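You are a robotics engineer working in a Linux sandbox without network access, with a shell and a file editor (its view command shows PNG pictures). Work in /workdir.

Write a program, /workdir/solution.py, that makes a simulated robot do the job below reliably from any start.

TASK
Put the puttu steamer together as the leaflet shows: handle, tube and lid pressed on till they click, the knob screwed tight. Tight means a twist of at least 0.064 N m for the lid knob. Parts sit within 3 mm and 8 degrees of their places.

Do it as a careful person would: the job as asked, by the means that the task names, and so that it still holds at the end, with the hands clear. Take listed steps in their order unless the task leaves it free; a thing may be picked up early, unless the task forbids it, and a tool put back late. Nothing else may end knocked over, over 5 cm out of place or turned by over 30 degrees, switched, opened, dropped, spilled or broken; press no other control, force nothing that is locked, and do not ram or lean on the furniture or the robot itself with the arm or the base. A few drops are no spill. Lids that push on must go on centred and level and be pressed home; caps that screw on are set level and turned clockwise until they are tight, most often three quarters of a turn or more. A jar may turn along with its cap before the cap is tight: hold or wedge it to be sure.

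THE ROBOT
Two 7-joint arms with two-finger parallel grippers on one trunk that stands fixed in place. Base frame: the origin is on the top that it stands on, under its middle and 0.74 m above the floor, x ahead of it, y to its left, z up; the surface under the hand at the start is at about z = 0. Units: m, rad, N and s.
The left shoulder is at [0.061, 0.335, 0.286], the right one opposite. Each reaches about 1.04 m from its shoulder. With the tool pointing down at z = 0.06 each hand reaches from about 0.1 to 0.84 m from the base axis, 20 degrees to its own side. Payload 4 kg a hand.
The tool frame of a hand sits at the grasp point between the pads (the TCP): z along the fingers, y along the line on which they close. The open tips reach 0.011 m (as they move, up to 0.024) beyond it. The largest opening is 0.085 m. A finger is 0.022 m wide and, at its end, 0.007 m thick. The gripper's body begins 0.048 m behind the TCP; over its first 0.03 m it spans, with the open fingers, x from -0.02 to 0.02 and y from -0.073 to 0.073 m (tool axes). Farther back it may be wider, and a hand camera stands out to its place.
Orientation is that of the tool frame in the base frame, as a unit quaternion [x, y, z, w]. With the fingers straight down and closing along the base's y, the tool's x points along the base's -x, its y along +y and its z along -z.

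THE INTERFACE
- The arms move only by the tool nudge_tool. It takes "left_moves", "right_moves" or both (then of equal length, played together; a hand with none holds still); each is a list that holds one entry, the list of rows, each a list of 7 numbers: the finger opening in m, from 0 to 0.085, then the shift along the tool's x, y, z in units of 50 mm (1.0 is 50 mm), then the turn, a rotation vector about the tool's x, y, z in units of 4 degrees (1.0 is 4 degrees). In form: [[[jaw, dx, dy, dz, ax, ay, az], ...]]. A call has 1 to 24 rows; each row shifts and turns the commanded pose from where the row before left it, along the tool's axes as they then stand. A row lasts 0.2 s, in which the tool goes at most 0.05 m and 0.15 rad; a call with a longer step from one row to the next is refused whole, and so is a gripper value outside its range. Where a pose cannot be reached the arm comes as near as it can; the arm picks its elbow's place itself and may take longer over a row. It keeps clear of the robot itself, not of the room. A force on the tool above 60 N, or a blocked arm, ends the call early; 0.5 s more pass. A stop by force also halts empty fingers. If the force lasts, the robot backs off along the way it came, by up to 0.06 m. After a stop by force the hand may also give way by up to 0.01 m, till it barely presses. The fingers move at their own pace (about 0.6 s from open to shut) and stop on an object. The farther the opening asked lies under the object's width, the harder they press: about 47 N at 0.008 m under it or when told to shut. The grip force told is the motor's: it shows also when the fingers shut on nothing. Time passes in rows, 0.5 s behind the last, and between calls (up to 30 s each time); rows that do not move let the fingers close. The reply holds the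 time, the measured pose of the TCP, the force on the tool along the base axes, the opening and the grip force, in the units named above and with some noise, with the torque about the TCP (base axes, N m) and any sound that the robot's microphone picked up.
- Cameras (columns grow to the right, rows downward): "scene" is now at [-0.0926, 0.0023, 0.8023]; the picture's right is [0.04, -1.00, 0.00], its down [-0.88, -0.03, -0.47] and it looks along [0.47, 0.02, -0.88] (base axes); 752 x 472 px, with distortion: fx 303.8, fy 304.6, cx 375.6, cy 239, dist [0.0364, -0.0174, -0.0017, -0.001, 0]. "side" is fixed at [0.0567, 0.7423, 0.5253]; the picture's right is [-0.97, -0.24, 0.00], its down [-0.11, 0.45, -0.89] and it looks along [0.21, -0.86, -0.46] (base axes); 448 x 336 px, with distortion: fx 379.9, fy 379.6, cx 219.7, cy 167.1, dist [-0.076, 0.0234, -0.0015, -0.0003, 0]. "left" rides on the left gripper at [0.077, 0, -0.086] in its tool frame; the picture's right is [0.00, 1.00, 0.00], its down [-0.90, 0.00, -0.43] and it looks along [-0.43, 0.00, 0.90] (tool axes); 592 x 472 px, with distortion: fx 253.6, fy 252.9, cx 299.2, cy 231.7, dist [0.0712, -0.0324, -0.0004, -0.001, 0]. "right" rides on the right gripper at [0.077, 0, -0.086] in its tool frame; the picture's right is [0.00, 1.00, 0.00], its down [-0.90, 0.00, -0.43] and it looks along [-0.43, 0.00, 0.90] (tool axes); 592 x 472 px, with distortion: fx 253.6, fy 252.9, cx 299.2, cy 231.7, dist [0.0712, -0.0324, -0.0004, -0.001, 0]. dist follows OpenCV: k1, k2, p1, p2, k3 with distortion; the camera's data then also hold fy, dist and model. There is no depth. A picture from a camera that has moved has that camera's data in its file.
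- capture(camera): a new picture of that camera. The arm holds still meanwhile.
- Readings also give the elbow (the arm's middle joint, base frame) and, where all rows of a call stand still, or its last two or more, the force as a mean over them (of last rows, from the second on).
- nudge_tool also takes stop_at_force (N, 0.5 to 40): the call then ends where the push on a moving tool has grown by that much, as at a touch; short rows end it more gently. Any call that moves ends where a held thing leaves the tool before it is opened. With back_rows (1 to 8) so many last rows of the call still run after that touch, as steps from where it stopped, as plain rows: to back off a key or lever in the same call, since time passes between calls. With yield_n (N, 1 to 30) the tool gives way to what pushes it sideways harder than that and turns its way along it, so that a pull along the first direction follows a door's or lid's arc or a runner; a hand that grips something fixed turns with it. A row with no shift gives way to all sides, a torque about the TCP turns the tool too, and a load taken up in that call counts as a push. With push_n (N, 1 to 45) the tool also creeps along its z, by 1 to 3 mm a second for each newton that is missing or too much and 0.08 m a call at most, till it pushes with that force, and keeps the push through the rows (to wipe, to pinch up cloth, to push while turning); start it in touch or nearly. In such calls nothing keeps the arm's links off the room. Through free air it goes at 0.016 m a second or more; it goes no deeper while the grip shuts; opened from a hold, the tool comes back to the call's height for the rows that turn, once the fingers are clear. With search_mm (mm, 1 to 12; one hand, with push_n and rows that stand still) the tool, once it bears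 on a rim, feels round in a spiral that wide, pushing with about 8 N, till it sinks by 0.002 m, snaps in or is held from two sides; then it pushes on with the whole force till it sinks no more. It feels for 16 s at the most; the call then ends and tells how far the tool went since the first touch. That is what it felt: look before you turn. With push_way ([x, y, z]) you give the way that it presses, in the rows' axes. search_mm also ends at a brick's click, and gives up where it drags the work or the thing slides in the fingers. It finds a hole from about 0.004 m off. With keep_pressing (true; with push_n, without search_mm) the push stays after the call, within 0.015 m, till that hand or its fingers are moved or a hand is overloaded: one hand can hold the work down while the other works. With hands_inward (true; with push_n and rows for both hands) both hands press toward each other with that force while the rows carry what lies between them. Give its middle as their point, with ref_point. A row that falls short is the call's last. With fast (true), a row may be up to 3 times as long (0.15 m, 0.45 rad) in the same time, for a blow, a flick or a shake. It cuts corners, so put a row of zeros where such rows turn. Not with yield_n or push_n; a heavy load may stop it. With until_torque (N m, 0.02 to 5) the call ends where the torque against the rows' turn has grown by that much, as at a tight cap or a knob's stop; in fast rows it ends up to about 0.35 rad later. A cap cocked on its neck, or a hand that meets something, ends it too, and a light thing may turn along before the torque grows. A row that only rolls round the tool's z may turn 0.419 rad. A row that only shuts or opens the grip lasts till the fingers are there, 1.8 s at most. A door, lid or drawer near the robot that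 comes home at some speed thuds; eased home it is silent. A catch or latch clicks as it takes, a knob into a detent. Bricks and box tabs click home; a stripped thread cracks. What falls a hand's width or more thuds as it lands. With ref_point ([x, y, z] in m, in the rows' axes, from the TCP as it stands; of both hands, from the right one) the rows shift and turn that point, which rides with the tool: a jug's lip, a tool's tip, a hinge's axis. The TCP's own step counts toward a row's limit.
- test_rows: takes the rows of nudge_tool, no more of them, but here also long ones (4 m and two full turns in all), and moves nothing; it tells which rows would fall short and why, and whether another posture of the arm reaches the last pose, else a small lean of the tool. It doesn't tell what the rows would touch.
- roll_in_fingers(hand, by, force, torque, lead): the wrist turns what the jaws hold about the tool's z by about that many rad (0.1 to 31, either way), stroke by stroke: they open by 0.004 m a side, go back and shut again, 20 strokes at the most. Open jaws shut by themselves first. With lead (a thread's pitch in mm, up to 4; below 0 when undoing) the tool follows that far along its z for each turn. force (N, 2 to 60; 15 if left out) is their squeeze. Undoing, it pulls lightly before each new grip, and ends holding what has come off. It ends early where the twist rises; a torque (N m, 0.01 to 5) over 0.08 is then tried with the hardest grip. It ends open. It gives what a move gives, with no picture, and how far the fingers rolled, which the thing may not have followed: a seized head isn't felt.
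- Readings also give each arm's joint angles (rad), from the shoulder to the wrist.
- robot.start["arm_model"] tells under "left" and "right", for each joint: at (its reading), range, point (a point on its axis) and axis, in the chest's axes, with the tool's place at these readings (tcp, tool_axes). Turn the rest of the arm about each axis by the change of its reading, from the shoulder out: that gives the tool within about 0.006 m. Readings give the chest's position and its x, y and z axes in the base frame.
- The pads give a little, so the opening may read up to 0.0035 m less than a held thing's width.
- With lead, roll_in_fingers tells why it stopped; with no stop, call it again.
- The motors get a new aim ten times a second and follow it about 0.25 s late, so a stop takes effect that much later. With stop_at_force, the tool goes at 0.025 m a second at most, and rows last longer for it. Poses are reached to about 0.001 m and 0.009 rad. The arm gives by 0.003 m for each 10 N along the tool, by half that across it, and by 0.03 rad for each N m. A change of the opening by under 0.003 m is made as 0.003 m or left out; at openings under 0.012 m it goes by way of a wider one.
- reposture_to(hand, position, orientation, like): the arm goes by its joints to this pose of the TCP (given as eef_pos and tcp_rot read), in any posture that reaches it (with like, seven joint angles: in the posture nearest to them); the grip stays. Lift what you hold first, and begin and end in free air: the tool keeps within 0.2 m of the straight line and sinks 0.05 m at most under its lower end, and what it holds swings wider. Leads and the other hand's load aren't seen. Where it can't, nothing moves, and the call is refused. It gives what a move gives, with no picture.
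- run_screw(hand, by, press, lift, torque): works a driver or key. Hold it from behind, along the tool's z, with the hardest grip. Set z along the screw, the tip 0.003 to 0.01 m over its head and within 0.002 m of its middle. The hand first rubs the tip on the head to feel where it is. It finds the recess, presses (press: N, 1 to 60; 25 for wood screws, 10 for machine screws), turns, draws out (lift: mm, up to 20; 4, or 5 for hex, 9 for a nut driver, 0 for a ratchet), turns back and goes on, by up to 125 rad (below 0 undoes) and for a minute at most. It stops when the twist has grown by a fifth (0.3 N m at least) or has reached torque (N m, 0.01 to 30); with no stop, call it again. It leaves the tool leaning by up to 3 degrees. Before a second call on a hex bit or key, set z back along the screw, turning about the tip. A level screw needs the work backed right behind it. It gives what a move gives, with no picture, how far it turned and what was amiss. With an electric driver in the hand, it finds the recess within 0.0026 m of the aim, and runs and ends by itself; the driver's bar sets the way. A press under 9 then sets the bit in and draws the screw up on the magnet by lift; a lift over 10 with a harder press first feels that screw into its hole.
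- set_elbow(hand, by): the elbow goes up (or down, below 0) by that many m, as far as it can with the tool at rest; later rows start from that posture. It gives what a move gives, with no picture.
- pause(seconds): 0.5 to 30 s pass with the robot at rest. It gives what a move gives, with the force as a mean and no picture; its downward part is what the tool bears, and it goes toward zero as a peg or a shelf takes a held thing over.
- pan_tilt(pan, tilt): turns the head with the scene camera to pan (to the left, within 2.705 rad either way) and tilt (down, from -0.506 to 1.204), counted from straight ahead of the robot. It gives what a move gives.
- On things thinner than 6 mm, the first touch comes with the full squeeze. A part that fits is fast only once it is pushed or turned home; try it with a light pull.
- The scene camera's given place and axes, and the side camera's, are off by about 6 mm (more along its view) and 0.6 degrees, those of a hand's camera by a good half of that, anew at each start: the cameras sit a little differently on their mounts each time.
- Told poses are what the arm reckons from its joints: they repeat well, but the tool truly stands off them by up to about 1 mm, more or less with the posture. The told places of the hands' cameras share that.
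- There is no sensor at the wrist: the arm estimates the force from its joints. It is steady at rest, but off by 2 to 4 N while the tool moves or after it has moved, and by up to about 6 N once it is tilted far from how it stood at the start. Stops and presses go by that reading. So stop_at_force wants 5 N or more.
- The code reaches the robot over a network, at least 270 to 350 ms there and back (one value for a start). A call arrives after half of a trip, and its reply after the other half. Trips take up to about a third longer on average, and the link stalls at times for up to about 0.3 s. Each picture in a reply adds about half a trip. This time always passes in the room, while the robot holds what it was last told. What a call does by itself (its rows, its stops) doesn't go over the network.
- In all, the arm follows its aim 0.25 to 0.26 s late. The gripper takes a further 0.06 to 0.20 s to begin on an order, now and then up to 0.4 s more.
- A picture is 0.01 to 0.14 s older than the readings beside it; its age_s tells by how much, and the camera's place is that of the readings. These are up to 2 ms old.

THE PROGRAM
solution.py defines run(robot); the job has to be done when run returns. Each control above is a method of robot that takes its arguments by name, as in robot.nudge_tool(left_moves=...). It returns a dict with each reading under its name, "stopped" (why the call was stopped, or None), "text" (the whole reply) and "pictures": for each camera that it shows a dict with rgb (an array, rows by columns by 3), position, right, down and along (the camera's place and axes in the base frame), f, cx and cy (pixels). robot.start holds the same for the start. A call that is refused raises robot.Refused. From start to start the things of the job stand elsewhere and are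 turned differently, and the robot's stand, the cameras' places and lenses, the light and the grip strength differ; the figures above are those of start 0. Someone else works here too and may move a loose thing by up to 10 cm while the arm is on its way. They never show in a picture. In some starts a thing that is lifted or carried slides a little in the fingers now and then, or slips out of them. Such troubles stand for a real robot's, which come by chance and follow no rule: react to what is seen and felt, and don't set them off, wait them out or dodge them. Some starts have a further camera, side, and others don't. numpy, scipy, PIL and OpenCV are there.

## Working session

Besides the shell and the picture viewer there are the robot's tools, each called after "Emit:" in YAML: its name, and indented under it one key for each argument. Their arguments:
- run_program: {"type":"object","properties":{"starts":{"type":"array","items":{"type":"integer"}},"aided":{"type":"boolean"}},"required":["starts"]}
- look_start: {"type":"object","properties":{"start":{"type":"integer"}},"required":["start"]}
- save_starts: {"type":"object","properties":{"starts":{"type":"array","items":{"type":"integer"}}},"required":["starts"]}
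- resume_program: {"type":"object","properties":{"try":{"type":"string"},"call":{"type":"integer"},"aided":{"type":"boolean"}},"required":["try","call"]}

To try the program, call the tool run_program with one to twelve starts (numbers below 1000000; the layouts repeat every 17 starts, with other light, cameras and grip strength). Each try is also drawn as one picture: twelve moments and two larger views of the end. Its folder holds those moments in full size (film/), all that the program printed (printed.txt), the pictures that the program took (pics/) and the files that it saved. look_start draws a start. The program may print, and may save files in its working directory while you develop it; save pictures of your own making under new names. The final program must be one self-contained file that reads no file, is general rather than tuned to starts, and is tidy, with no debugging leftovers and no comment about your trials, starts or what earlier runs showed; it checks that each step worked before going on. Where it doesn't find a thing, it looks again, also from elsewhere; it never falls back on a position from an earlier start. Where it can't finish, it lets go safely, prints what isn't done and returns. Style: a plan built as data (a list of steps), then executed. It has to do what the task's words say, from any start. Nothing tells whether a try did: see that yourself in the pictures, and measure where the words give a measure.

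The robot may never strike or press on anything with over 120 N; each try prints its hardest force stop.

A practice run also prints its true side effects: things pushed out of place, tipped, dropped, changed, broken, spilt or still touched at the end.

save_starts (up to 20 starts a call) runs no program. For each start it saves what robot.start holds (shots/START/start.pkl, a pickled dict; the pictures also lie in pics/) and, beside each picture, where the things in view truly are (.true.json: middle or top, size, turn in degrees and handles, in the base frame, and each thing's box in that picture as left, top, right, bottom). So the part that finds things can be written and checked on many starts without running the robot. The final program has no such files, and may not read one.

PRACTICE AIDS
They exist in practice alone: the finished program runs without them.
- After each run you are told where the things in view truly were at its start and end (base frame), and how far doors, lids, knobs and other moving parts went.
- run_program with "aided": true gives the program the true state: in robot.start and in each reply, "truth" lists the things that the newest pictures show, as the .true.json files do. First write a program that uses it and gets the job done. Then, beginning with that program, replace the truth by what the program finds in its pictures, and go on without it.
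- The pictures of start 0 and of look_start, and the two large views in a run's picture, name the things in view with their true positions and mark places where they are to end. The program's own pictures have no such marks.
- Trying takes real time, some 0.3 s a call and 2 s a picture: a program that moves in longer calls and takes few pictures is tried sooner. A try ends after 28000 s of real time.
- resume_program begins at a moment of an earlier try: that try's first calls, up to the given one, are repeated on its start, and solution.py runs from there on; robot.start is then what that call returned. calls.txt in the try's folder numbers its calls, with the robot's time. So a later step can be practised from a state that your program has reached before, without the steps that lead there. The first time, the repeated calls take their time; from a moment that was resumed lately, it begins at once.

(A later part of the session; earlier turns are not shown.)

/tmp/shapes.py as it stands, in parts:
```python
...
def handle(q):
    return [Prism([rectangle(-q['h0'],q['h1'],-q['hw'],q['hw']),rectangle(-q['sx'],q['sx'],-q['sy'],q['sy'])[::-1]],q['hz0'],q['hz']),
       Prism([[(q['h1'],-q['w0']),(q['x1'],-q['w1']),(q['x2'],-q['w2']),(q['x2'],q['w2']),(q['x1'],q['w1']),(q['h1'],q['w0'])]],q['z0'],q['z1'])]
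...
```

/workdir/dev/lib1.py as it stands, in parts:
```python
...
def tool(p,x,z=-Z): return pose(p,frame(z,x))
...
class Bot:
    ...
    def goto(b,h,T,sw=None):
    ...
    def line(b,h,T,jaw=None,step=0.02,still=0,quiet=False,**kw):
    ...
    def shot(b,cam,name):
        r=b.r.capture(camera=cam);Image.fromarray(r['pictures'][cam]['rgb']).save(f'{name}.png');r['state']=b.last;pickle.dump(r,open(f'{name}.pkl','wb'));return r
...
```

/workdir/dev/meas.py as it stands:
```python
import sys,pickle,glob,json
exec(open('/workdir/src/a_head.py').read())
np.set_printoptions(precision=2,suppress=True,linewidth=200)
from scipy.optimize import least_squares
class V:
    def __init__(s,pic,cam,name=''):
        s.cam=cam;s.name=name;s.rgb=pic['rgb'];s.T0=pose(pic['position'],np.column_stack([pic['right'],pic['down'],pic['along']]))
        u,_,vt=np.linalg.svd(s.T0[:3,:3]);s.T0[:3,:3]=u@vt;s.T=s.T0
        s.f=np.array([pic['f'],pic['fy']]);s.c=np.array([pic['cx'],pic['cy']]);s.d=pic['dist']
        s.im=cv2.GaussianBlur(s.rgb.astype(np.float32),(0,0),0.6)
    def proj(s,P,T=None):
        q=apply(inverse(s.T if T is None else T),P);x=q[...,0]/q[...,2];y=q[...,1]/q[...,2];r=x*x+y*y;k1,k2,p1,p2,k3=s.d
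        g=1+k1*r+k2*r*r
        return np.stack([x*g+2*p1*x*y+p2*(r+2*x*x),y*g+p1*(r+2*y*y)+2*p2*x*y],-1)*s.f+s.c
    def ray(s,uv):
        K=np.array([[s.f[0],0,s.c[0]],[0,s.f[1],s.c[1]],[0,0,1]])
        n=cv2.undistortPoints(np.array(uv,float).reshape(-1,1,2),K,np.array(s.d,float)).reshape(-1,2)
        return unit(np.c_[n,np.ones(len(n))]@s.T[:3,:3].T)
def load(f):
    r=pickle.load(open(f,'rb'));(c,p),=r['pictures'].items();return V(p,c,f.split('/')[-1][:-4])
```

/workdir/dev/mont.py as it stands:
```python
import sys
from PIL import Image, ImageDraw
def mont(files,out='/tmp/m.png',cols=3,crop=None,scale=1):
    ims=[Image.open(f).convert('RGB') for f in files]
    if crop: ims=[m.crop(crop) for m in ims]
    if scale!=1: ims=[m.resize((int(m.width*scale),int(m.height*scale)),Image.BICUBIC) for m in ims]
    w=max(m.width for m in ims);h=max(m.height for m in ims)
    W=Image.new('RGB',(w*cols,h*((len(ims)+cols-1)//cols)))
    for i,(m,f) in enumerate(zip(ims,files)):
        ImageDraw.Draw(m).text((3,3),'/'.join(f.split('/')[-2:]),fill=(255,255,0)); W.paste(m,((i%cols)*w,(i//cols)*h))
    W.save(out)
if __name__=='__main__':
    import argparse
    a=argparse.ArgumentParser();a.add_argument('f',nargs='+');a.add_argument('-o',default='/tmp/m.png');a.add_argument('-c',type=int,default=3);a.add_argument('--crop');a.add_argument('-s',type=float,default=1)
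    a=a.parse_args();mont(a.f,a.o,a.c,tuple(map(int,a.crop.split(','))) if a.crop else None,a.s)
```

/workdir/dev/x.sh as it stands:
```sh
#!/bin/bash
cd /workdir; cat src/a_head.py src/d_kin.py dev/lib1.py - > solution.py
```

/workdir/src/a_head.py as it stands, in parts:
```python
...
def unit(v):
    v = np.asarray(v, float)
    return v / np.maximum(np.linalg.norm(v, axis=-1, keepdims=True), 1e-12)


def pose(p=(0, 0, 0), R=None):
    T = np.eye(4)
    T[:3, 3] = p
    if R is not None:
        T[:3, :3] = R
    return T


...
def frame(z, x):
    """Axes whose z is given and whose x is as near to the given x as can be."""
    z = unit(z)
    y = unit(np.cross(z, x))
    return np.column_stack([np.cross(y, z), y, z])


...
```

Emit:
resume_program:
  try: "017_start0"
  call: 69
  aided: true

```text
start 0: the program ran to its end; ended at 424 s after 45 calls; force stops 0; side effects: none; picture: runs/021_start0/film.png
truly, at the start (base frame, m): puttu pot middle [0.234, -0.038, 0.056], turned -108.0 degrees; gasket ring middle [0.334, 0.18, 0.015], turned 72.0 degrees; steam disc middle [0.249, 0.257, 0.023], turned -41.0 degrees; wooden grip sleeve middle [0.435, -0.218, 0.039], turned 47.0 degrees; puttu tube middle [0.453, 0.073, 0.028], turned -77.0 degrees; tube lid middle [0.373, -0.331, 0.021], turned 37.0 degrees; lid knob middle [0.293, -0.267, 0.021], turned -111.0 degrees; pot handle middle [0.21, -0.313, 0.021], turned -178.0 degrees; puttu steamer leaflet middle [0.609, -0.179, 0.133], turned -85.0 degrees; parts board middle [0.324, -0.257, 0.005], turned -89.0 degrees; parts board middle [0.338, 0.238, 0.005], turned -93.0 degrees
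truly, at the end (base frame, m): puttu pot middle [0.225, -0.021, 0.056], turned 139.0 degrees; gasket ring middle [0.233, -0.028, 0.093], turned -39.0 degrees; wooden grip sleeve middle [0.435, -0.218, 0.039], turned 47.0 degrees; puttu tube middle [0.233, -0.028, 0.167], turned 150.0 degrees; tube lid middle [0.233, -0.028, 0.238], turned -78.0 degrees; lid knob middle [0.233, -0.028, 0.251], turned 146.0 degrees; pot handle middle [0.21, -0.313, 0.021], turned -178.0 degrees; parts board middle [0.338, 0.236, 0.005], turned -93.0 degrees; parts board middle [0.324, -0.257, 0.005], turned -89.0 degrees; puttu steamer leaflet middle [0.609, -0.179, 0.133], turned -85.0 degrees
, -0.19, -0.24] w 0.0808 0.1  
125 l line  p [289.9  63.7 252.2] err [ 0.14 -0.27 -4.92] 0.5 F [-0.4, -0.9, 0.3] M [-0.06, -0.34, -0.12] w 0.0808 0.1  
157 r line ['stop_at_force'] p [237.6 -27.  251.7] err [-0.2   0.2   7.12] 0.2 F [0.3, -2.2, 1.3] M [0.2, -0.05, 0.0] w 0.0584 46.1 stopped in row 17 (right hand): the force on the tool changed by as mu 
   TRUE tube lid [0.238, -0.025, 0.238] 35.0 0 [0.227, 0.249]
   TRUE lid knob [0.237, -0.026, 0.279] -100.0 0 [0.268, 0.29]
183 r line  p [237.1 -26.3 288.4] err [-0.5   0.6  -0.14] 0.2 F [0.7, -0.3, 2.1] M [0.08, 0.08, 0.14] w 0.0256 46.8  
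186 r line ['stop_at_force'] p [237.3 -26.4 284.8] err [-0.3   0.5  11.26] 0.3 F [0.5, -1.6, -0.8] M [0.15, 0.05, 0.13] w 0.0256 46.4 stopped in row 9 (right hand): the force on the tool changed by as muc 
[(' pot', -108.0, 0.0), (' lid', 35.0, 0.227), ('knob', -100.0, 0.247)]
204 r line ['push_n', 'search_mm'] p [237.2 -28.1 280.8] err [-0.1 -1.7 -4. ] 1.3 F [-0.3, 1.0, 7.3] M [0.3, 0.27, 0.03] w 0.0256 46.4  {'the right tool went since the first touch': [-0.0004, -0.002, -0.0039]}
[(' pot', -108.0, 0.0), (' lid', 35.0, 0.227), ('knob', -102.0, 0.244)]
205 r line  p [237.1 -27.9 280.8] err [-0.1  0.2  0. ] 0.2 F [-0.1, 1.0, 7.7] M [0.27, 0.27, 0.02] w 0.0256 46.7  
268 r roll p [237.1 -29.7 280.4]  F [-0.1, -1.0, -0.1] M [0.14, 0.0, 0.06] w 0.0384 0.1  {'fingers rolled': 15.708, 'strokes': 6}
None
[(' pot', -116.0, 0.0), (' lid', 28.0, 0.227), ('knob', 79.0, 0.242)]
328 r roll p [235.4 -31.8 279.7]  F [1.0, -1.3, 0.7] M [0.23, 0.17, -0.05] w 0.0384 0.0  {'fingers rolled': 12.008, 'strokes': 5}
None
[(' pot', 97.0, 0.0), (' lid', -119.0, 0.227), ('knob', 112.0, 0.24)]
356 r roll p [235.  -32.3 279.6]  F [0.4, -0.7, -0.7] M [0.22, 0.08, 0.11] w 0.0384 0.1  {'fingers rolled': 3.002, 'strokes': 3}
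None
[(' pot', -74.0, 0.0), (' lid', 69.0, 0.227), ('knob', -60.0, 0.24)]
380 r roll p [235.5 -32.8 279.6]  F [0.2, -1.9, -0.1] M [0.35, -0.06, 0.03] w 0.0384 0.1  {'fingers rolled': 3.002, 'strokes': 3}
None
[(' pot', 116.0, 0.0), (' lid', -100.0, 0.227), ('knob', 129.0, 0.24)]
406 r roll p [235.3 -32.4 279.4]  F [1.6, -0.1, -0.5] M [0.13, 0.13, 0.06] w 0.0384 0.1  {'fingers rolled': 3.002, 'strokes': 3}
None
[(' pot', -51.0, 0.0), (' lid', 92.0, 0.227), ('knob', -42.0, 0.24)]
424 r roll p [233.9 -29.7 279.7]  F [1.5, -0.6, 0.1] M [0.13, 0.18, -0.06] w 0.0384 0.0  {'fingers rolled': 3.002, 'strokes': 2}
None
[(' pot', 139.0, 0.0), (' lid', -78.0, 0.227), ('knob', 146.0, 0.24)]
```

```bash
cd /workdir
python - <<'EOF'
import pickle,json,numpy as np
np.set_printoptions(precision=3,suppress=True,linewidth=200)
for k in range(17):
    s=pickle.load(open(f'shots/{k}/start.pkl','rb'))
    if k==0: print(s.keys());print(np.array(s['arm_model']['left']['range']));print(s['pictures']['scene'].keys());print(s['text'][:300])
    print(k,s['left_eef_pos'],s['right_eef_pos'],s['left_joint angles'],s['chest position'],s['head pan, tilt'],list(s['pictures']))
EOF
cat > /tmp/ortho.py <<'EOF'
exec(open('/workdir/dev/meas.py').read())
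from PIL import Image
out=[]
for k in range(17):
    s=pickle.load(open(f'/workdir/shots/{k}/start.pkl','rb'));v=V(s['pictures']['scene'],'scene')
    xs=np.arange(1.1,-0.3,-0.005);ys=np.arange(1.0,-1.0,-0.005);G=np.stack(np.meshgrid(xs,ys,[0.],indexing='ij'),-1)[:,:,0]
    m=v.proj(G).astype(np.float32);im=cv2.remap(v.rgb,m[...,0],m[...,1],cv2.INTER_LINEAR)
    for y in (-0.6,-0.8,0.6,0.8): im[::4,int(round((1-y)/0.005))]=(255,0,0)
    for x in (0,0.6,0.8): im[int(round((1.1-x)/0.005)),::4]=(255,0,0)
    cv2.putText(im,str(k),(5,20),0,0.7,(255,255,0),2);out.append(im)
while len(out)%4: out.append(out[0]*0)
Image.fromarray(np.vstack([np.hstack(out[i:i+4]) for i in range(0,len(out),4)])).save('/tmp/m.png')
EOF
python /tmp/ortho.py
```

```text
dict_keys(['stopped', 'text', 'time_s', 'left_eef_pos', 'left_tcp_rot', 'left_ft_force', 'left_torque', 'left_gripper_width', 'left_finger_force', 'left_joint angles', 'left_elbow', 'right_eef_pos', 'right_tcp_rot', 'right_ft_force', 'right_torque', 'right_gripper_width', 'right_finger_force', 'right_joint angles', 'right_elbow', 'chest position', 'chest axes', 'head pan, tilt', 'pictures', 'arm_model'])
[[-3.054  3.054]
 [-2.199  2.199]
 [-3.054  3.054]
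 [ 0.035  2.531]
 [-3.054  3.054]
 [-2.042  2.042]
 [-3.054  3.054]]
dict_keys(['position', 'right', 'down', 'along', 'f', 'cx', 'cy', 'fy', 'dist', 'model', 'age_s', 'rgb'])
time_s: 0.0
left_eef_pos: [0.347, 0.1455, 0.381]
left_tcp_rot: [0.0, 1.0, 0.0, 0.0]
left_ft_force: [0.0, 0.0, 0.0]
left_torque: [0.0, 0.0, 0.0]
left_gripper_width: 0.0853
left_finger_force: 0.0
left_joint angles: [0.148, 0.086, -0.464, 1.541, 0.038, 1.524, 2.529]
left_elbow: [0.0941, 0.331, 0.705]
r
0 [0.347, 0.1455, 0.381] [0.4202, -0.1868, 0.3226] [0.148, 0.086, -0.464, 1.541, 0.038, 1.524, 2.529] [0.0, -0.0, 0.2858] [0.035, 1.077] ['scene', 'right', 'left', 'side']
1 [0.4519, 0.0852, 0.2976] [0.4611, -0.2876, 0.2904] [0.26, 0.417, -0.454, 1.405, 0.183, 1.36, 2.424] [-0.0001, 0.0001, 0.2857] [-0.255, 1.026] ['scene', 'right', 'left', 'side']
2 [0.4381, 0.1385, 0.3405] [0.4496, -0.3052, 0.3264] [0.103, 0.314, -0.513, 1.417, 0.154, 1.45, 2.529] [-0.0001, 0.0001, 0.2861] [-0.194, 1.107] ['scene', 'right', 'left', 'side']
3 [0.4088, 0.2103, 0.298] [0.4237, -0.1786, 0.3073] [-0.567, 0.396, -1.244, 1.682, 0.386, 1.342, 2.398] [0.0002, 0.0001, 0.2859] [0.161, 1.201] ['scene', 'right', 'left', 'side']
4 [0.4207, 0.1856, 0.3461] [0.4768, -0.2599, 0.2875] [-0.401, 0.354, -1.101, 1.503, 0.316, 1.477, 2.438] [-0.0, 0.0, 0.2858] [-0.101, 1.077] ['scene', 'right', 'left', 'side']
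5 [0.4565, 0.4945, 0.35] [0.3762, 0.0051, 0.3784] [-0.005, 0.297, 0.55, 1.401, -0.155, 1.485, -2.595] [-0.0, -0.0, 0.2857] [0.229, 1.086] ['scene', 'right', 'left', 'side']
6 [0.4453, 0.115, 0.3199] [0.408, -0.2112, 0.3738] [0.122, 0.374, -0.569, 1.415, 0.201, 1.408, 2.449] [0.0002, -0.0001, 0.2859] [-0.29, 1.094] ['scene', 'right', 'left', 'side']
7 [0.3735, 0.2684, 0.327] [0.3757, -0.0093, 0.3752] [2.115, -0.595, 1.26, 1.792, 0.564, 1.555, 2.217] [-0.0001, -0.0, 0.2858] [-0.173, 1.018] ['scene', 'right', 'left', 'side']
8 [0.4403, 0.1316, 0.2762] [0.3646, -0.279, 0.3459] [-0.037, 0.414, -0.75, 1.559, 0.29, 1.285, 2.388] [0.0001, 0.0, 0.2858] [-0.346, 1.197] ['scene', 'right', 'left', 'side']
9 [0.456, 0.2959, 0.2964] [0.3728, -0.0548, 0.334] [-0.445, 0.304, -0.702, 1.611, 0.201, 1.3, 2.852] [0.0001, -0.0001, 0.2857] [0.29, 1.18] ['scene', 'right', 'left', 'side']
10 [0.4294, 0.1653, 0.3583] [0.4774, -0.2597, 0.3231] [-0.298, 0.384, -1.065, 1.421, 0.335, 1.531, 2.393] [-0.0, 0.0, 0.2859] [-0.052, 1.052] ['scene', 'right', 'left', 'side']
11 [0.4414, 0.1277, 0.3101] [0.4653, -0.2811, 0.3402] [0.145, 0.342, -0.483, 1.473, 0.161, 1.365, 2.506] [0.0, -0.0001, 0.2859] [-0.25, 1.201] ['scene', 'right', 'left', 'side']
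12 [0.437, 0.323, 0.3651] [0.4402, -0.1325, 0.2915] [-0.885, 0.412, -1.344, 1.478, 0.401, 1.566, 2.698] [0.0001, -0.0, 0.2859] [-0.026, 1.101] ['scene', 'right', 'left', 'side']
13 [0.4333, 0.328, 0.3785] [0.4511, -0.0882, 0.2987] [-0.923, 0.438, -1.429, 1.447, 0.435, 1.621, 2.674] [0.0, -0.0001, 0.2858] [0.0, 1.134] ['scene', 'right', 'left', 'side']
14 [0.4264, 0.5071, 0.3683] [0.3746, 0.0307, 0.323] [0.063, 0.248, 0.695, 1.424, -0.161, 1.527, -2.519] [0.0, -0.0, 0.286] [0.199, 1.112] ['scene', 'right', 'left', 'side']
15 [0.4924, 0.2301, 0.314] [0.4239, -0.177, 0.3373] [-0.424, 0.532, -1.086, 1.412, 0.466, 1.473, 2.492] [0.0001, 0.0001, 0.2858] [-0.155, 1.056] ['scene', 'right', 'left', 'side']
16 [0.3471, 0.3017, 0.3545] [0.453, -0.0743, 0.3723] [1.845, -0.517, 1.131, 1.784, 0.463, 1.59, 2.381] [0.0002, -0.0001, 0.2857] [-0.101, 1.201] ['scene', 'right', 'left', 'side']
```

View /tmp/m.png

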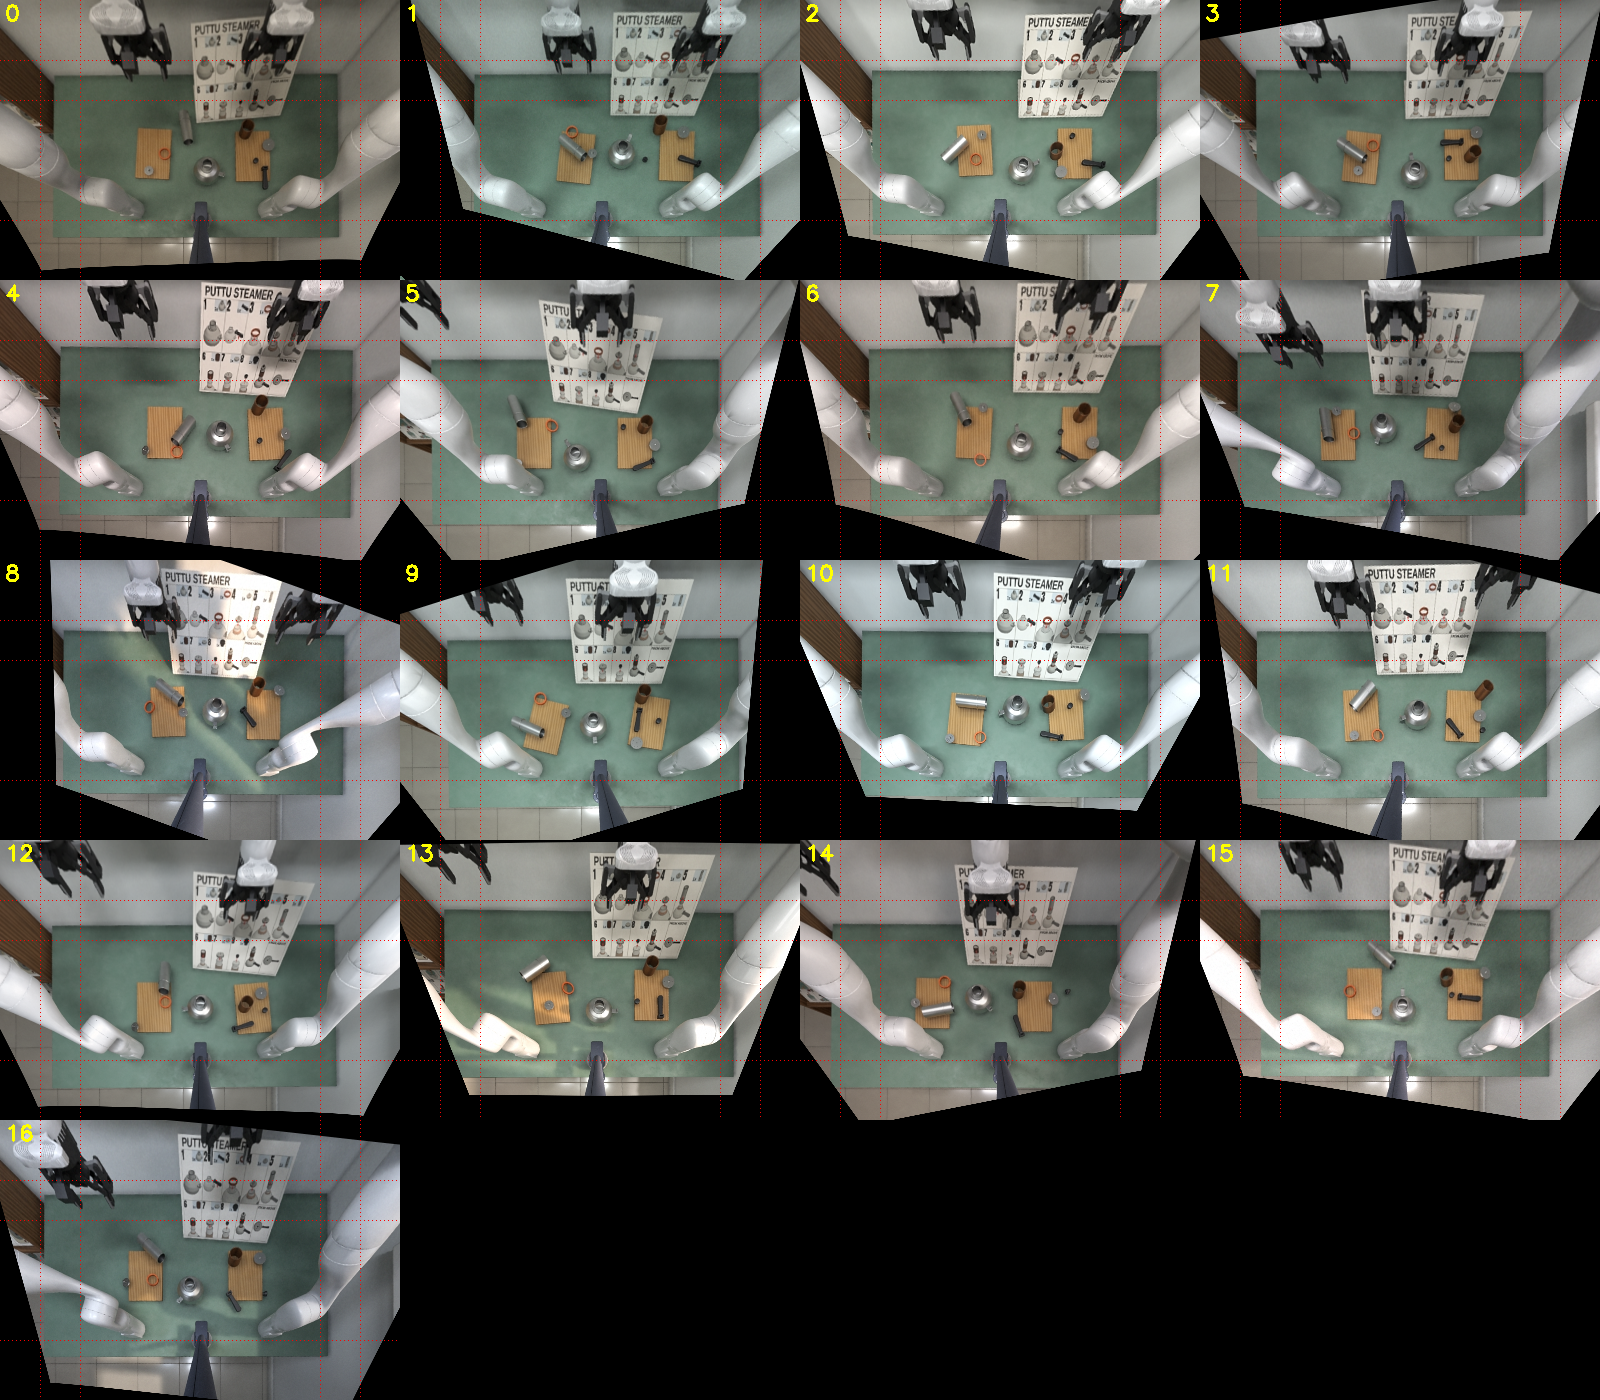

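```bash
cd /workdir
dev/x.sh <<'EOF'
def run(robot):
    b=Bot(robot);b.mute=True
    b.goto('right',tool((0.38,-0.2,0.36),Z,Y));b.goto('left',tool((0.38,0.2,0.36),X,-Y));b.mute=False
    b.line('right',tool((0.38,-0.03,0.36),Z,Y),0.04);b.line('left',tool((0.38,0.10,0.36),X,-Y),0.014);b.shot('left','a_l');b.shot('right','a_r')
    for y in (0.05,0.03,0.02,0.01,0.0):
        try: b.line('left',tool((0.38,y,0.36),X,-Y),step=0.004,stop_at_force=8)
        except ValueError: break
    b.shot('scene','c');b.mute=True;b.line('left',tool((0.38,0.2,0.36),X,-Y),0.085)
    b.line('right',tool((0.38,0.02,0.30),Z,Y),0.06)
    for k,(K,z,x) in enumerate([((0.38,-0.06,0.30),unit([0,-0.5,-1]),-Y),((0.38,-0.06,0.32),unit([-1,-1,-0.2]),Z),((0.38,-0.06,0.32),unit([0.8,-1,-0.2]),Z),((0.0,0,0.1),unit([-0.3,-1,-0.4]),Z),((0.0,0,0.1),unit([-1,-0.3,-1]),Z)]):
        R=frame(z,x);cam=np.array([0.077,0,-0.086]);p=np.array(K)-R@(cam+0.30*unit([-0.3,0,1]))
        if k==3: b.line('right',tool((0.38,-0.2,0.36),Z,Y))
        try: b.goto('left',pose(p,R));b.shot('left',f'g{k}')
        except Exception as e: print(k,'no',str(e)[:80])
EOF
```

```text
(no output)
```

Emit:
run_program:
  starts: [3]
  aided: true

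```text
start 3: the program ran to its end; ended at 53 s after 24 calls; force stops 0; side effects: none; picture: runs/022_start3/film.png
truly, at the start (base frame, m): puttu pot middle [0.228, -0.076, 0.056], turned 11.0 degrees; gasket ring middle [0.364, 0.119, 0.015], turned 72.0 degrees; steam disc middle [0.241, 0.192, 0.023], turned 133.0 degrees; wooden grip sleeve middle [0.311, -0.36, 0.039], turned -80.0 degrees; puttu tube middle [0.327, 0.215, 0.038], turned -124.0 degrees; tube lid middle [0.428, -0.389, 0.021], turned 153.0 degrees; lid knob middle [0.298, -0.251, 0.021], turned -176.0 degrees; pot handle middle [0.38, -0.266, 0.021], turned 92.0 degrees; puttu steamer leaflet middle [0.609, -0.247, 0.133], turned -88.0 degrees; parts board middle [0.31, 0.178, 0.005], turned -97.0 degrees; parts board middle [0.325, -0.32, 0.005], turned -90.0 degrees
truly, at the end (base frame, m): puttu pot middle [0.228, -0.076, 0.056], turned 11.0 degrees; gasket ring middle [0.364, 0.119, 0.015], turned 72.0 degrees; steam disc middle [0.241, 0.192, 0.023], turned 133.0 degrees; wooden grip sleeve middle [0.311, -0.36, 0.039], turned -80.0 degrees; puttu tube middle [0.327, 0.215, 0.038], turned -124.0 degrees; tube lid middle [0.428, -0.389, 0.021], turned 153.0 degrees; lid knob middle [0.298, -0.251, 0.021], turned -176.0 degrees; pot handle middle [0.38, -0.266, 0.021], turned 92.0 degrees; parts board middle [0.31, 0.178, 0.005], turned -97.0 degrees; puttu steamer leaflet middle [0.609, -0.247, 0.133], turned -88.0 degrees; parts board middle [0.325, -0.32, 0.005], turned -90.0 degrees
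15 r line  p [379.2 -29.5 359.6] err [-0.8  0.5 -0.4] 0.3 F [-1.0, -2.2, -2.7] M [0.26, -0.24, -0.17] w 0.0395 0.0  
17 l line  p [379.6  99.5 360.1] err [-0.4 -0.5  0.1] 0.3 F [2.7, 3.2, 0.4] M [0.02, 0.35, -0.35] w 0.0136 0.0  
22 l line ['stop_at_force'] p [379.6  50.3 360. ] err [-0.4  0.3  0. ] 0.1 F [2.5, 1.3, -0.3] M [-0.06, 0.44, -0.25] w 0.0136 0.1  
24 l line ['stop_at_force'] p [380.   30.7 359.6] err [ 0.   0.7 -0.4] 0.2 F [3.2, 4.0, 1.3] M [0.1, 0.45, -0.46] w 0.0136 0.1  
25 l line ['stop_at_force'] p [379.9  20.7 359.9] err [-0.1  0.7 -0.1] 0.1 F [2.3, 2.7, 0.7] M [0.03, 0.42, -0.2] w 0.0136 0.1  
27 l line ['stop_at_force'] p [379.6  11.1 360.1] err [-0.4  1.1  0.1] 0.1 F [2.1, 3.5, 0.6] M [0.05, 0.34, -0.28] w 0.0136 0.1  
28 l line ['stop_at_force'] p [379.9   1.3 359.9] err [-0.1  1.3 -0.1] 0.1 F [2.7, 3.5, 2.9] M [0.3, 0.47, -0.33] w 0.0136 0.1  
39 l goto p [380.6  23.7 481. ] err [ 0.6   1.89 -3.21] 0.7 F [1.8, 0.7, 0.9] M [-0.13, 0.35, -0.27] w 0.0851 0.0 stopped (left hand): the arm was blocked; the commanded pose is now th {'the left wrist leant on something, up to 24 N': '', 'stops so far': 1}
0 no stopped
43 l goto p [495.3  49.5 366.5] err [-24.76 -30.56   9.19] 9.5 F [1.4, 0.7, -0.4] M [-0.17, 0.35, 0.08] w 0.0851 0.1 stopped (left hand): the arm was blocked (forearm on something outside {'the left forearm leant on something, up to 53 N': '', 'hardest press of base, trunk or arm so far': '40 N', 'stops so far': 2}
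1 no stopped
2 no [[-0.49 -0.39  0.02  2.98 -1.63  1.34  2.59]
 [-0.71 -0.39 -0.01  2.98 -1.46  1.
3 no [[-1.02  0.91  0.01  2.87 -0.43  0.6  -2.87]
 [-0.88  0.92  0.26  2.88 -0.49  0.
```

View /workdir/runs/022_start3/film.png

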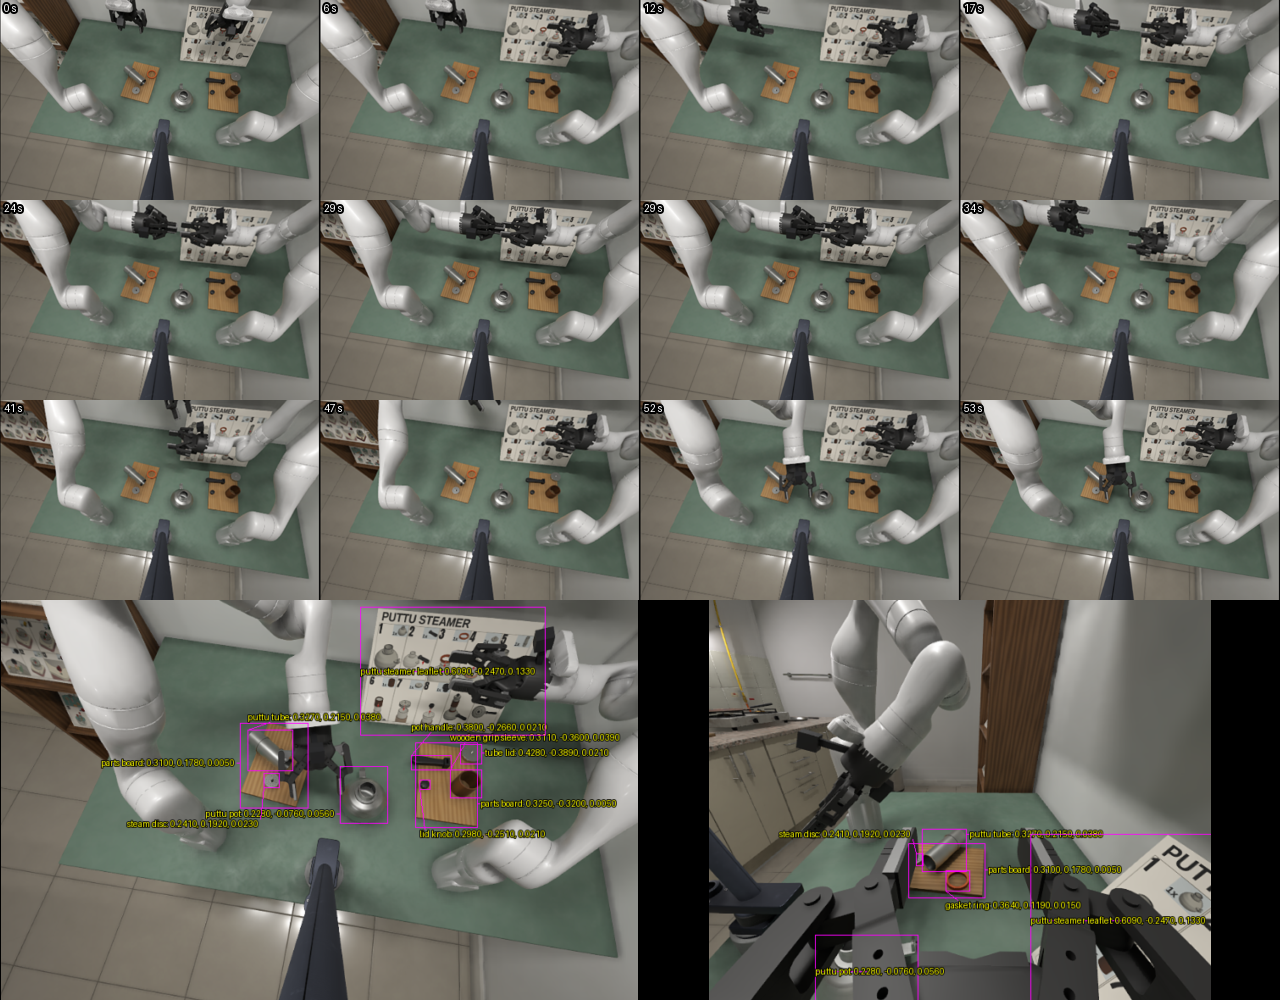

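```bash
cd /workdir/runs/022_start3; ls; python ../../dev/mont.py a_l.png a_r.png g4.png c.png -c 2 -s 1.3
```

```text
a_l.pkl
a_l.png
a_r.pkl
a_r.png
c.pkl
c.png
calls.txt
film
film.png
g4.pkl
g4.png
pics
printed.txt
solution.py
```

View /tmp/m.png

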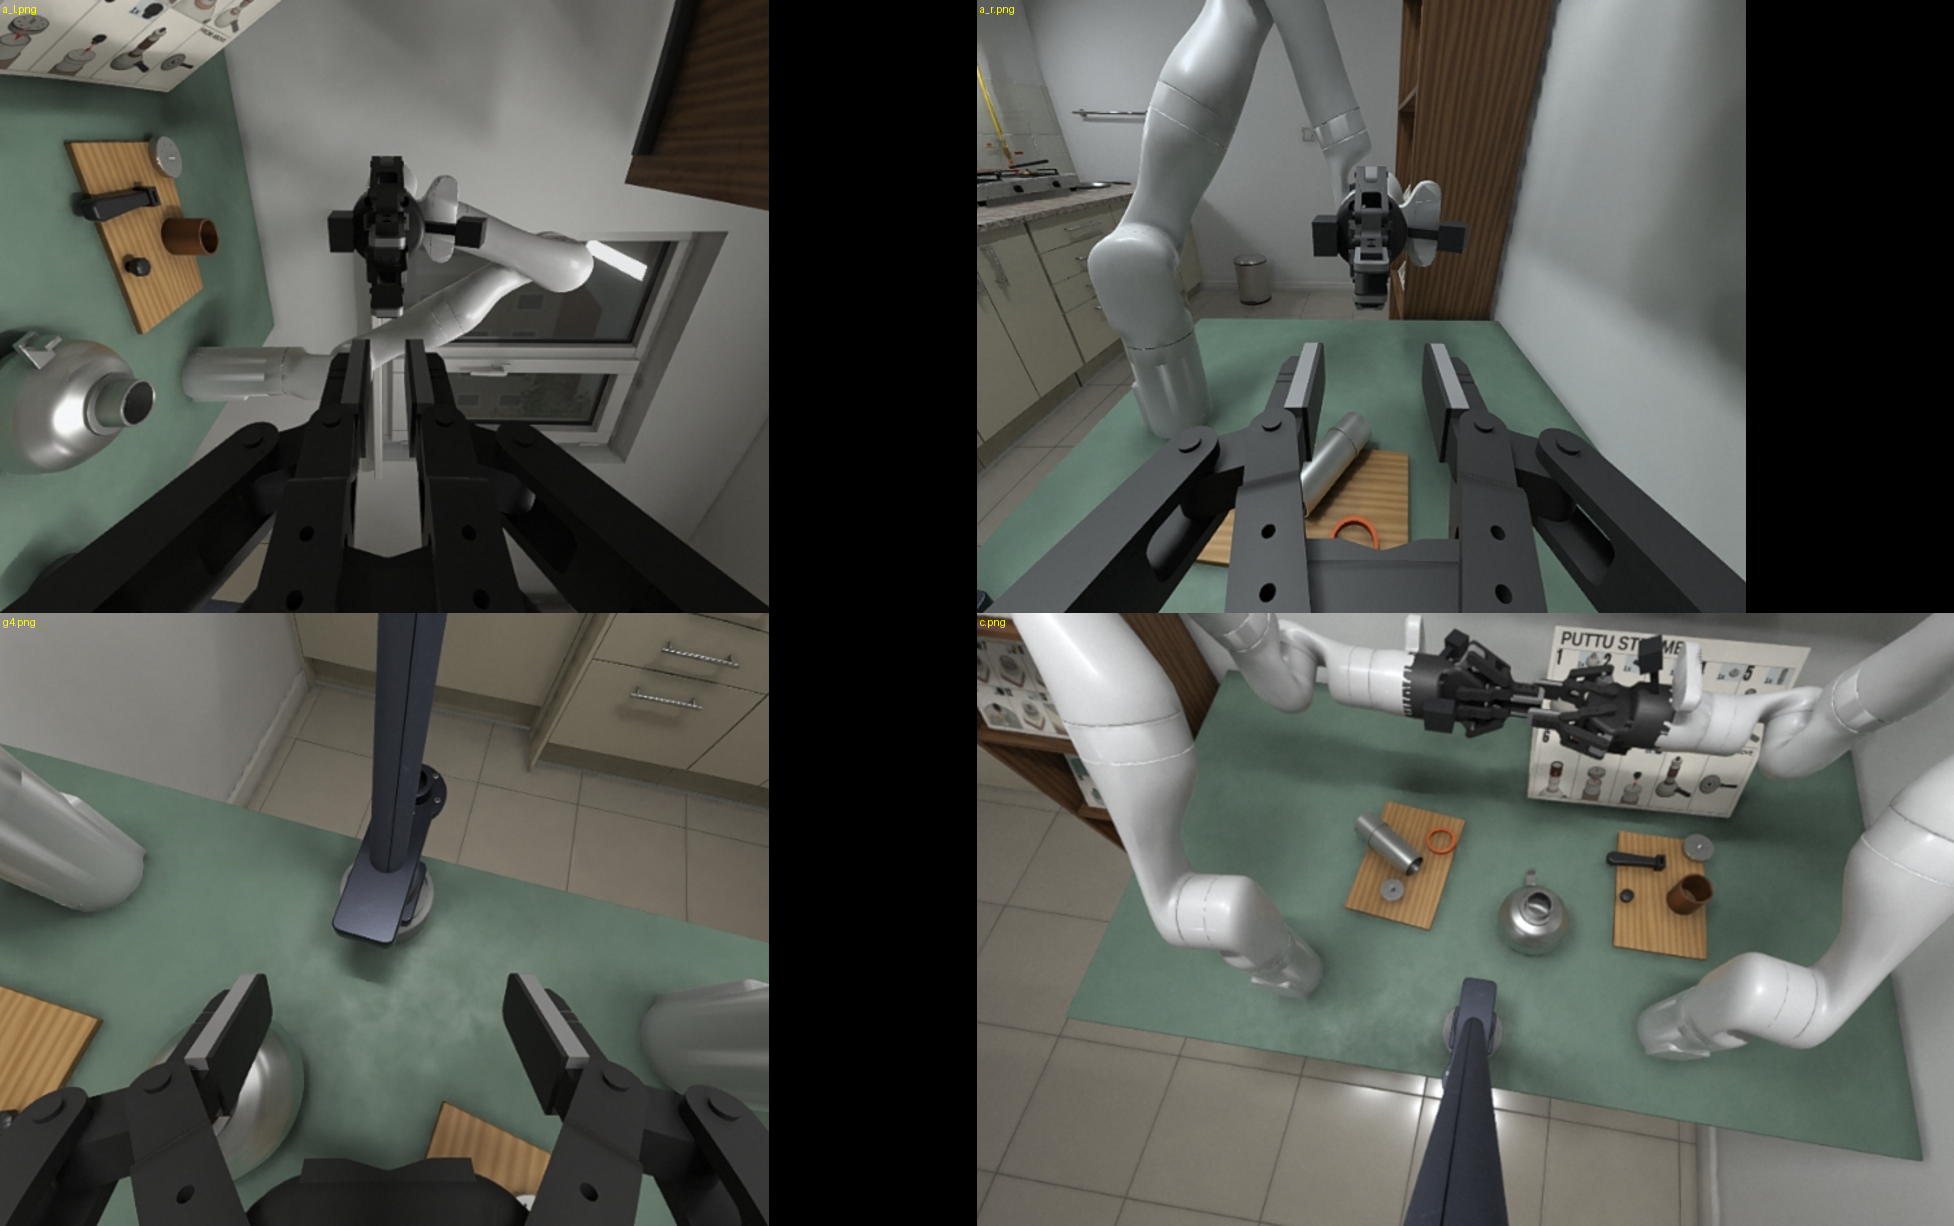

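```bash
cd /workdir
dev/x.sh <<'EOF'
def run(robot):
    b=Bot(robot)
    for k,(p,t) in enumerate([(0,0.2),(0.9,0.2),(-0.9,0.2),(0,1.1)]):
        b.last=robot.pan_tilt(pan=p,tilt=t);b.shot('scene',f's{k}')
EOF
```

```text
(no output)
```

Emit:
run_program:
  starts: [3,5]
  aided: true

```text
start 3: the program ran to its end; ended at 11 s after 8 calls; force stops 0; side effects: none; picture: runs/023_start3/film.png
truly, at the start (base frame, m): puttu pot middle [0.228, -0.076, 0.056], turned 11.0 degrees; gasket ring middle [0.364, 0.119, 0.015], turned 72.0 degrees; steam disc middle [0.241, 0.192, 0.023], turned 133.0 degrees; wooden grip sleeve middle [0.311, -0.36, 0.039], turned -80.0 degrees; puttu tube middle [0.327, 0.215, 0.038], turned -124.0 degrees; tube lid middle [0.428, -0.389, 0.021], turned 153.0 degrees; lid knob middle [0.298, -0.251, 0.021], turned -176.0 degrees; pot handle middle [0.38, -0.266, 0.021], turned 92.0 degrees; puttu steamer leaflet middle [0.609, -0.247, 0.133], turned -88.0 degrees; parts board middle [0.31, 0.178, 0.005], turned -97.0 degrees; parts board middle [0.325, -0.32, 0.005], turned -90.0 degrees
truly, at the end (base frame, m): puttu pot middle [0.228, -0.076, 0.056], turned 11.0 degrees; gasket ring middle [0.364, 0.119, 0.015], turned 72.0 degrees; steam disc middle [0.241, 0.192, 0.023], turned 133.0 degrees; wooden grip sleeve middle [0.311, -0.36, 0.039], turned -80.0 degrees; puttu tube middle [0.327, 0.215, 0.038], turned -124.0 degrees; tube lid middle [0.428, -0.389, 0.021], turned 153.0 degrees; lid knob middle [0.298, -0.251, 0.021], turned -176.0 degrees; pot handle middle [0.38, -0.266, 0.021], turned 92.0 degrees; puttu steamer leaflet middle [0.609, -0.247, 0.133], turned -88.0 degrees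; parts board middle [0.31, 0.178, 0.005], turned -97.0 degrees; parts board middle [0.325, -0.32, 0.005], turned -90.0 degrees

start 5: the program ran to its end; ended at 11 s after 8 calls; force stops 0; side effects: none; picture: runs/023_start5/film.png
truly, at the start (base frame, m): puttu pot middle [0.2, 0.119, 0.056], turned 35.0 degrees; gasket ring middle [0.358, 0.24, 0.013], turned -103.0 degrees; steam disc middle [0.17, 0.407, 0.023], turned 48.0 degrees; wooden grip sleeve middle [0.348, -0.211, 0.039], turned 180.0 degrees; puttu tube middle [0.412, 0.399, 0.035], turned 22.0 degrees; tube lid middle [0.263, -0.265, 0.018], turned -165.0 degrees; lid knob middle [0.346, -0.11, 0.021], turned 177.0 degrees; pot handle middle [0.164, -0.21, 0.021], turned 113.0 degrees; puttu steamer leaflet middle [0.549, 0.012, 0.133], turned -98.0 degrees; parts board middle [0.275, 0.33, 0.005], turned -90.0 degrees; parts board middle [0.275, -0.17, 0.005], turned -90.0 degrees
truly, at the end (base frame, m): puttu pot middle [0.2, 0.119, 0.056], turned 35.0 degrees; gasket ring middle [0.358, 0.24, 0.013], turned -103.0 degrees; steam disc middle [0.17, 0.407, 0.023], turned 48.0 degrees; wooden grip sleeve middle [0.348, -0.211, 0.039], turned 180.0 degrees; puttu tube middle [0.412, 0.399, 0.035], turned 22.0 degrees; tube lid middle [0.263, -0.265, 0.018], turned -165.0 degrees; lid knob middle [0.346, -0.11, 0.021], turned 177.0 degrees; pot handle middle [0.164, -0.21, 0.021], turned 113.0 degrees; puttu steamer leaflet middle [0.549, 0.012, 0.133], turned -98.0 degrees; parts board middle [0.275, 0.33, 0.005], turned -90.0 degrees; parts board middle [0.275, -0.17, 0.005], turned -90.0 degrees
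```

```bash
cd /workdir/runs; python ../dev/mont.py 023*/s[0-3].png 024*/s[0-3].png -c 2
```

```text
Traceback (most recent call last):
  File "/workdir/runs/../dev/mont.py", line 15, in <module>
    a=a.parse_args();mont(a.f,a.o,a.c,tuple(map(int,a.crop.split(','))) if a.crop else None,a.s)
                     ~~~~^^^^^^^^^^^^^^^^^^^^^^^^^^^^^^^^^^^^^^^^^^^^^^^^^^^^^^^^^^^^^^^^^^^^^^^
  File "/workdir/runs/../dev/mont.py", line 4, in mont
    ims=[Image.open(f).convert('RGB') for f in files]
         ~~~~~~~~~~^^^
FileNotFoundError: [Errno 2] No such file or directory: '024*/s[0-3].png'
```

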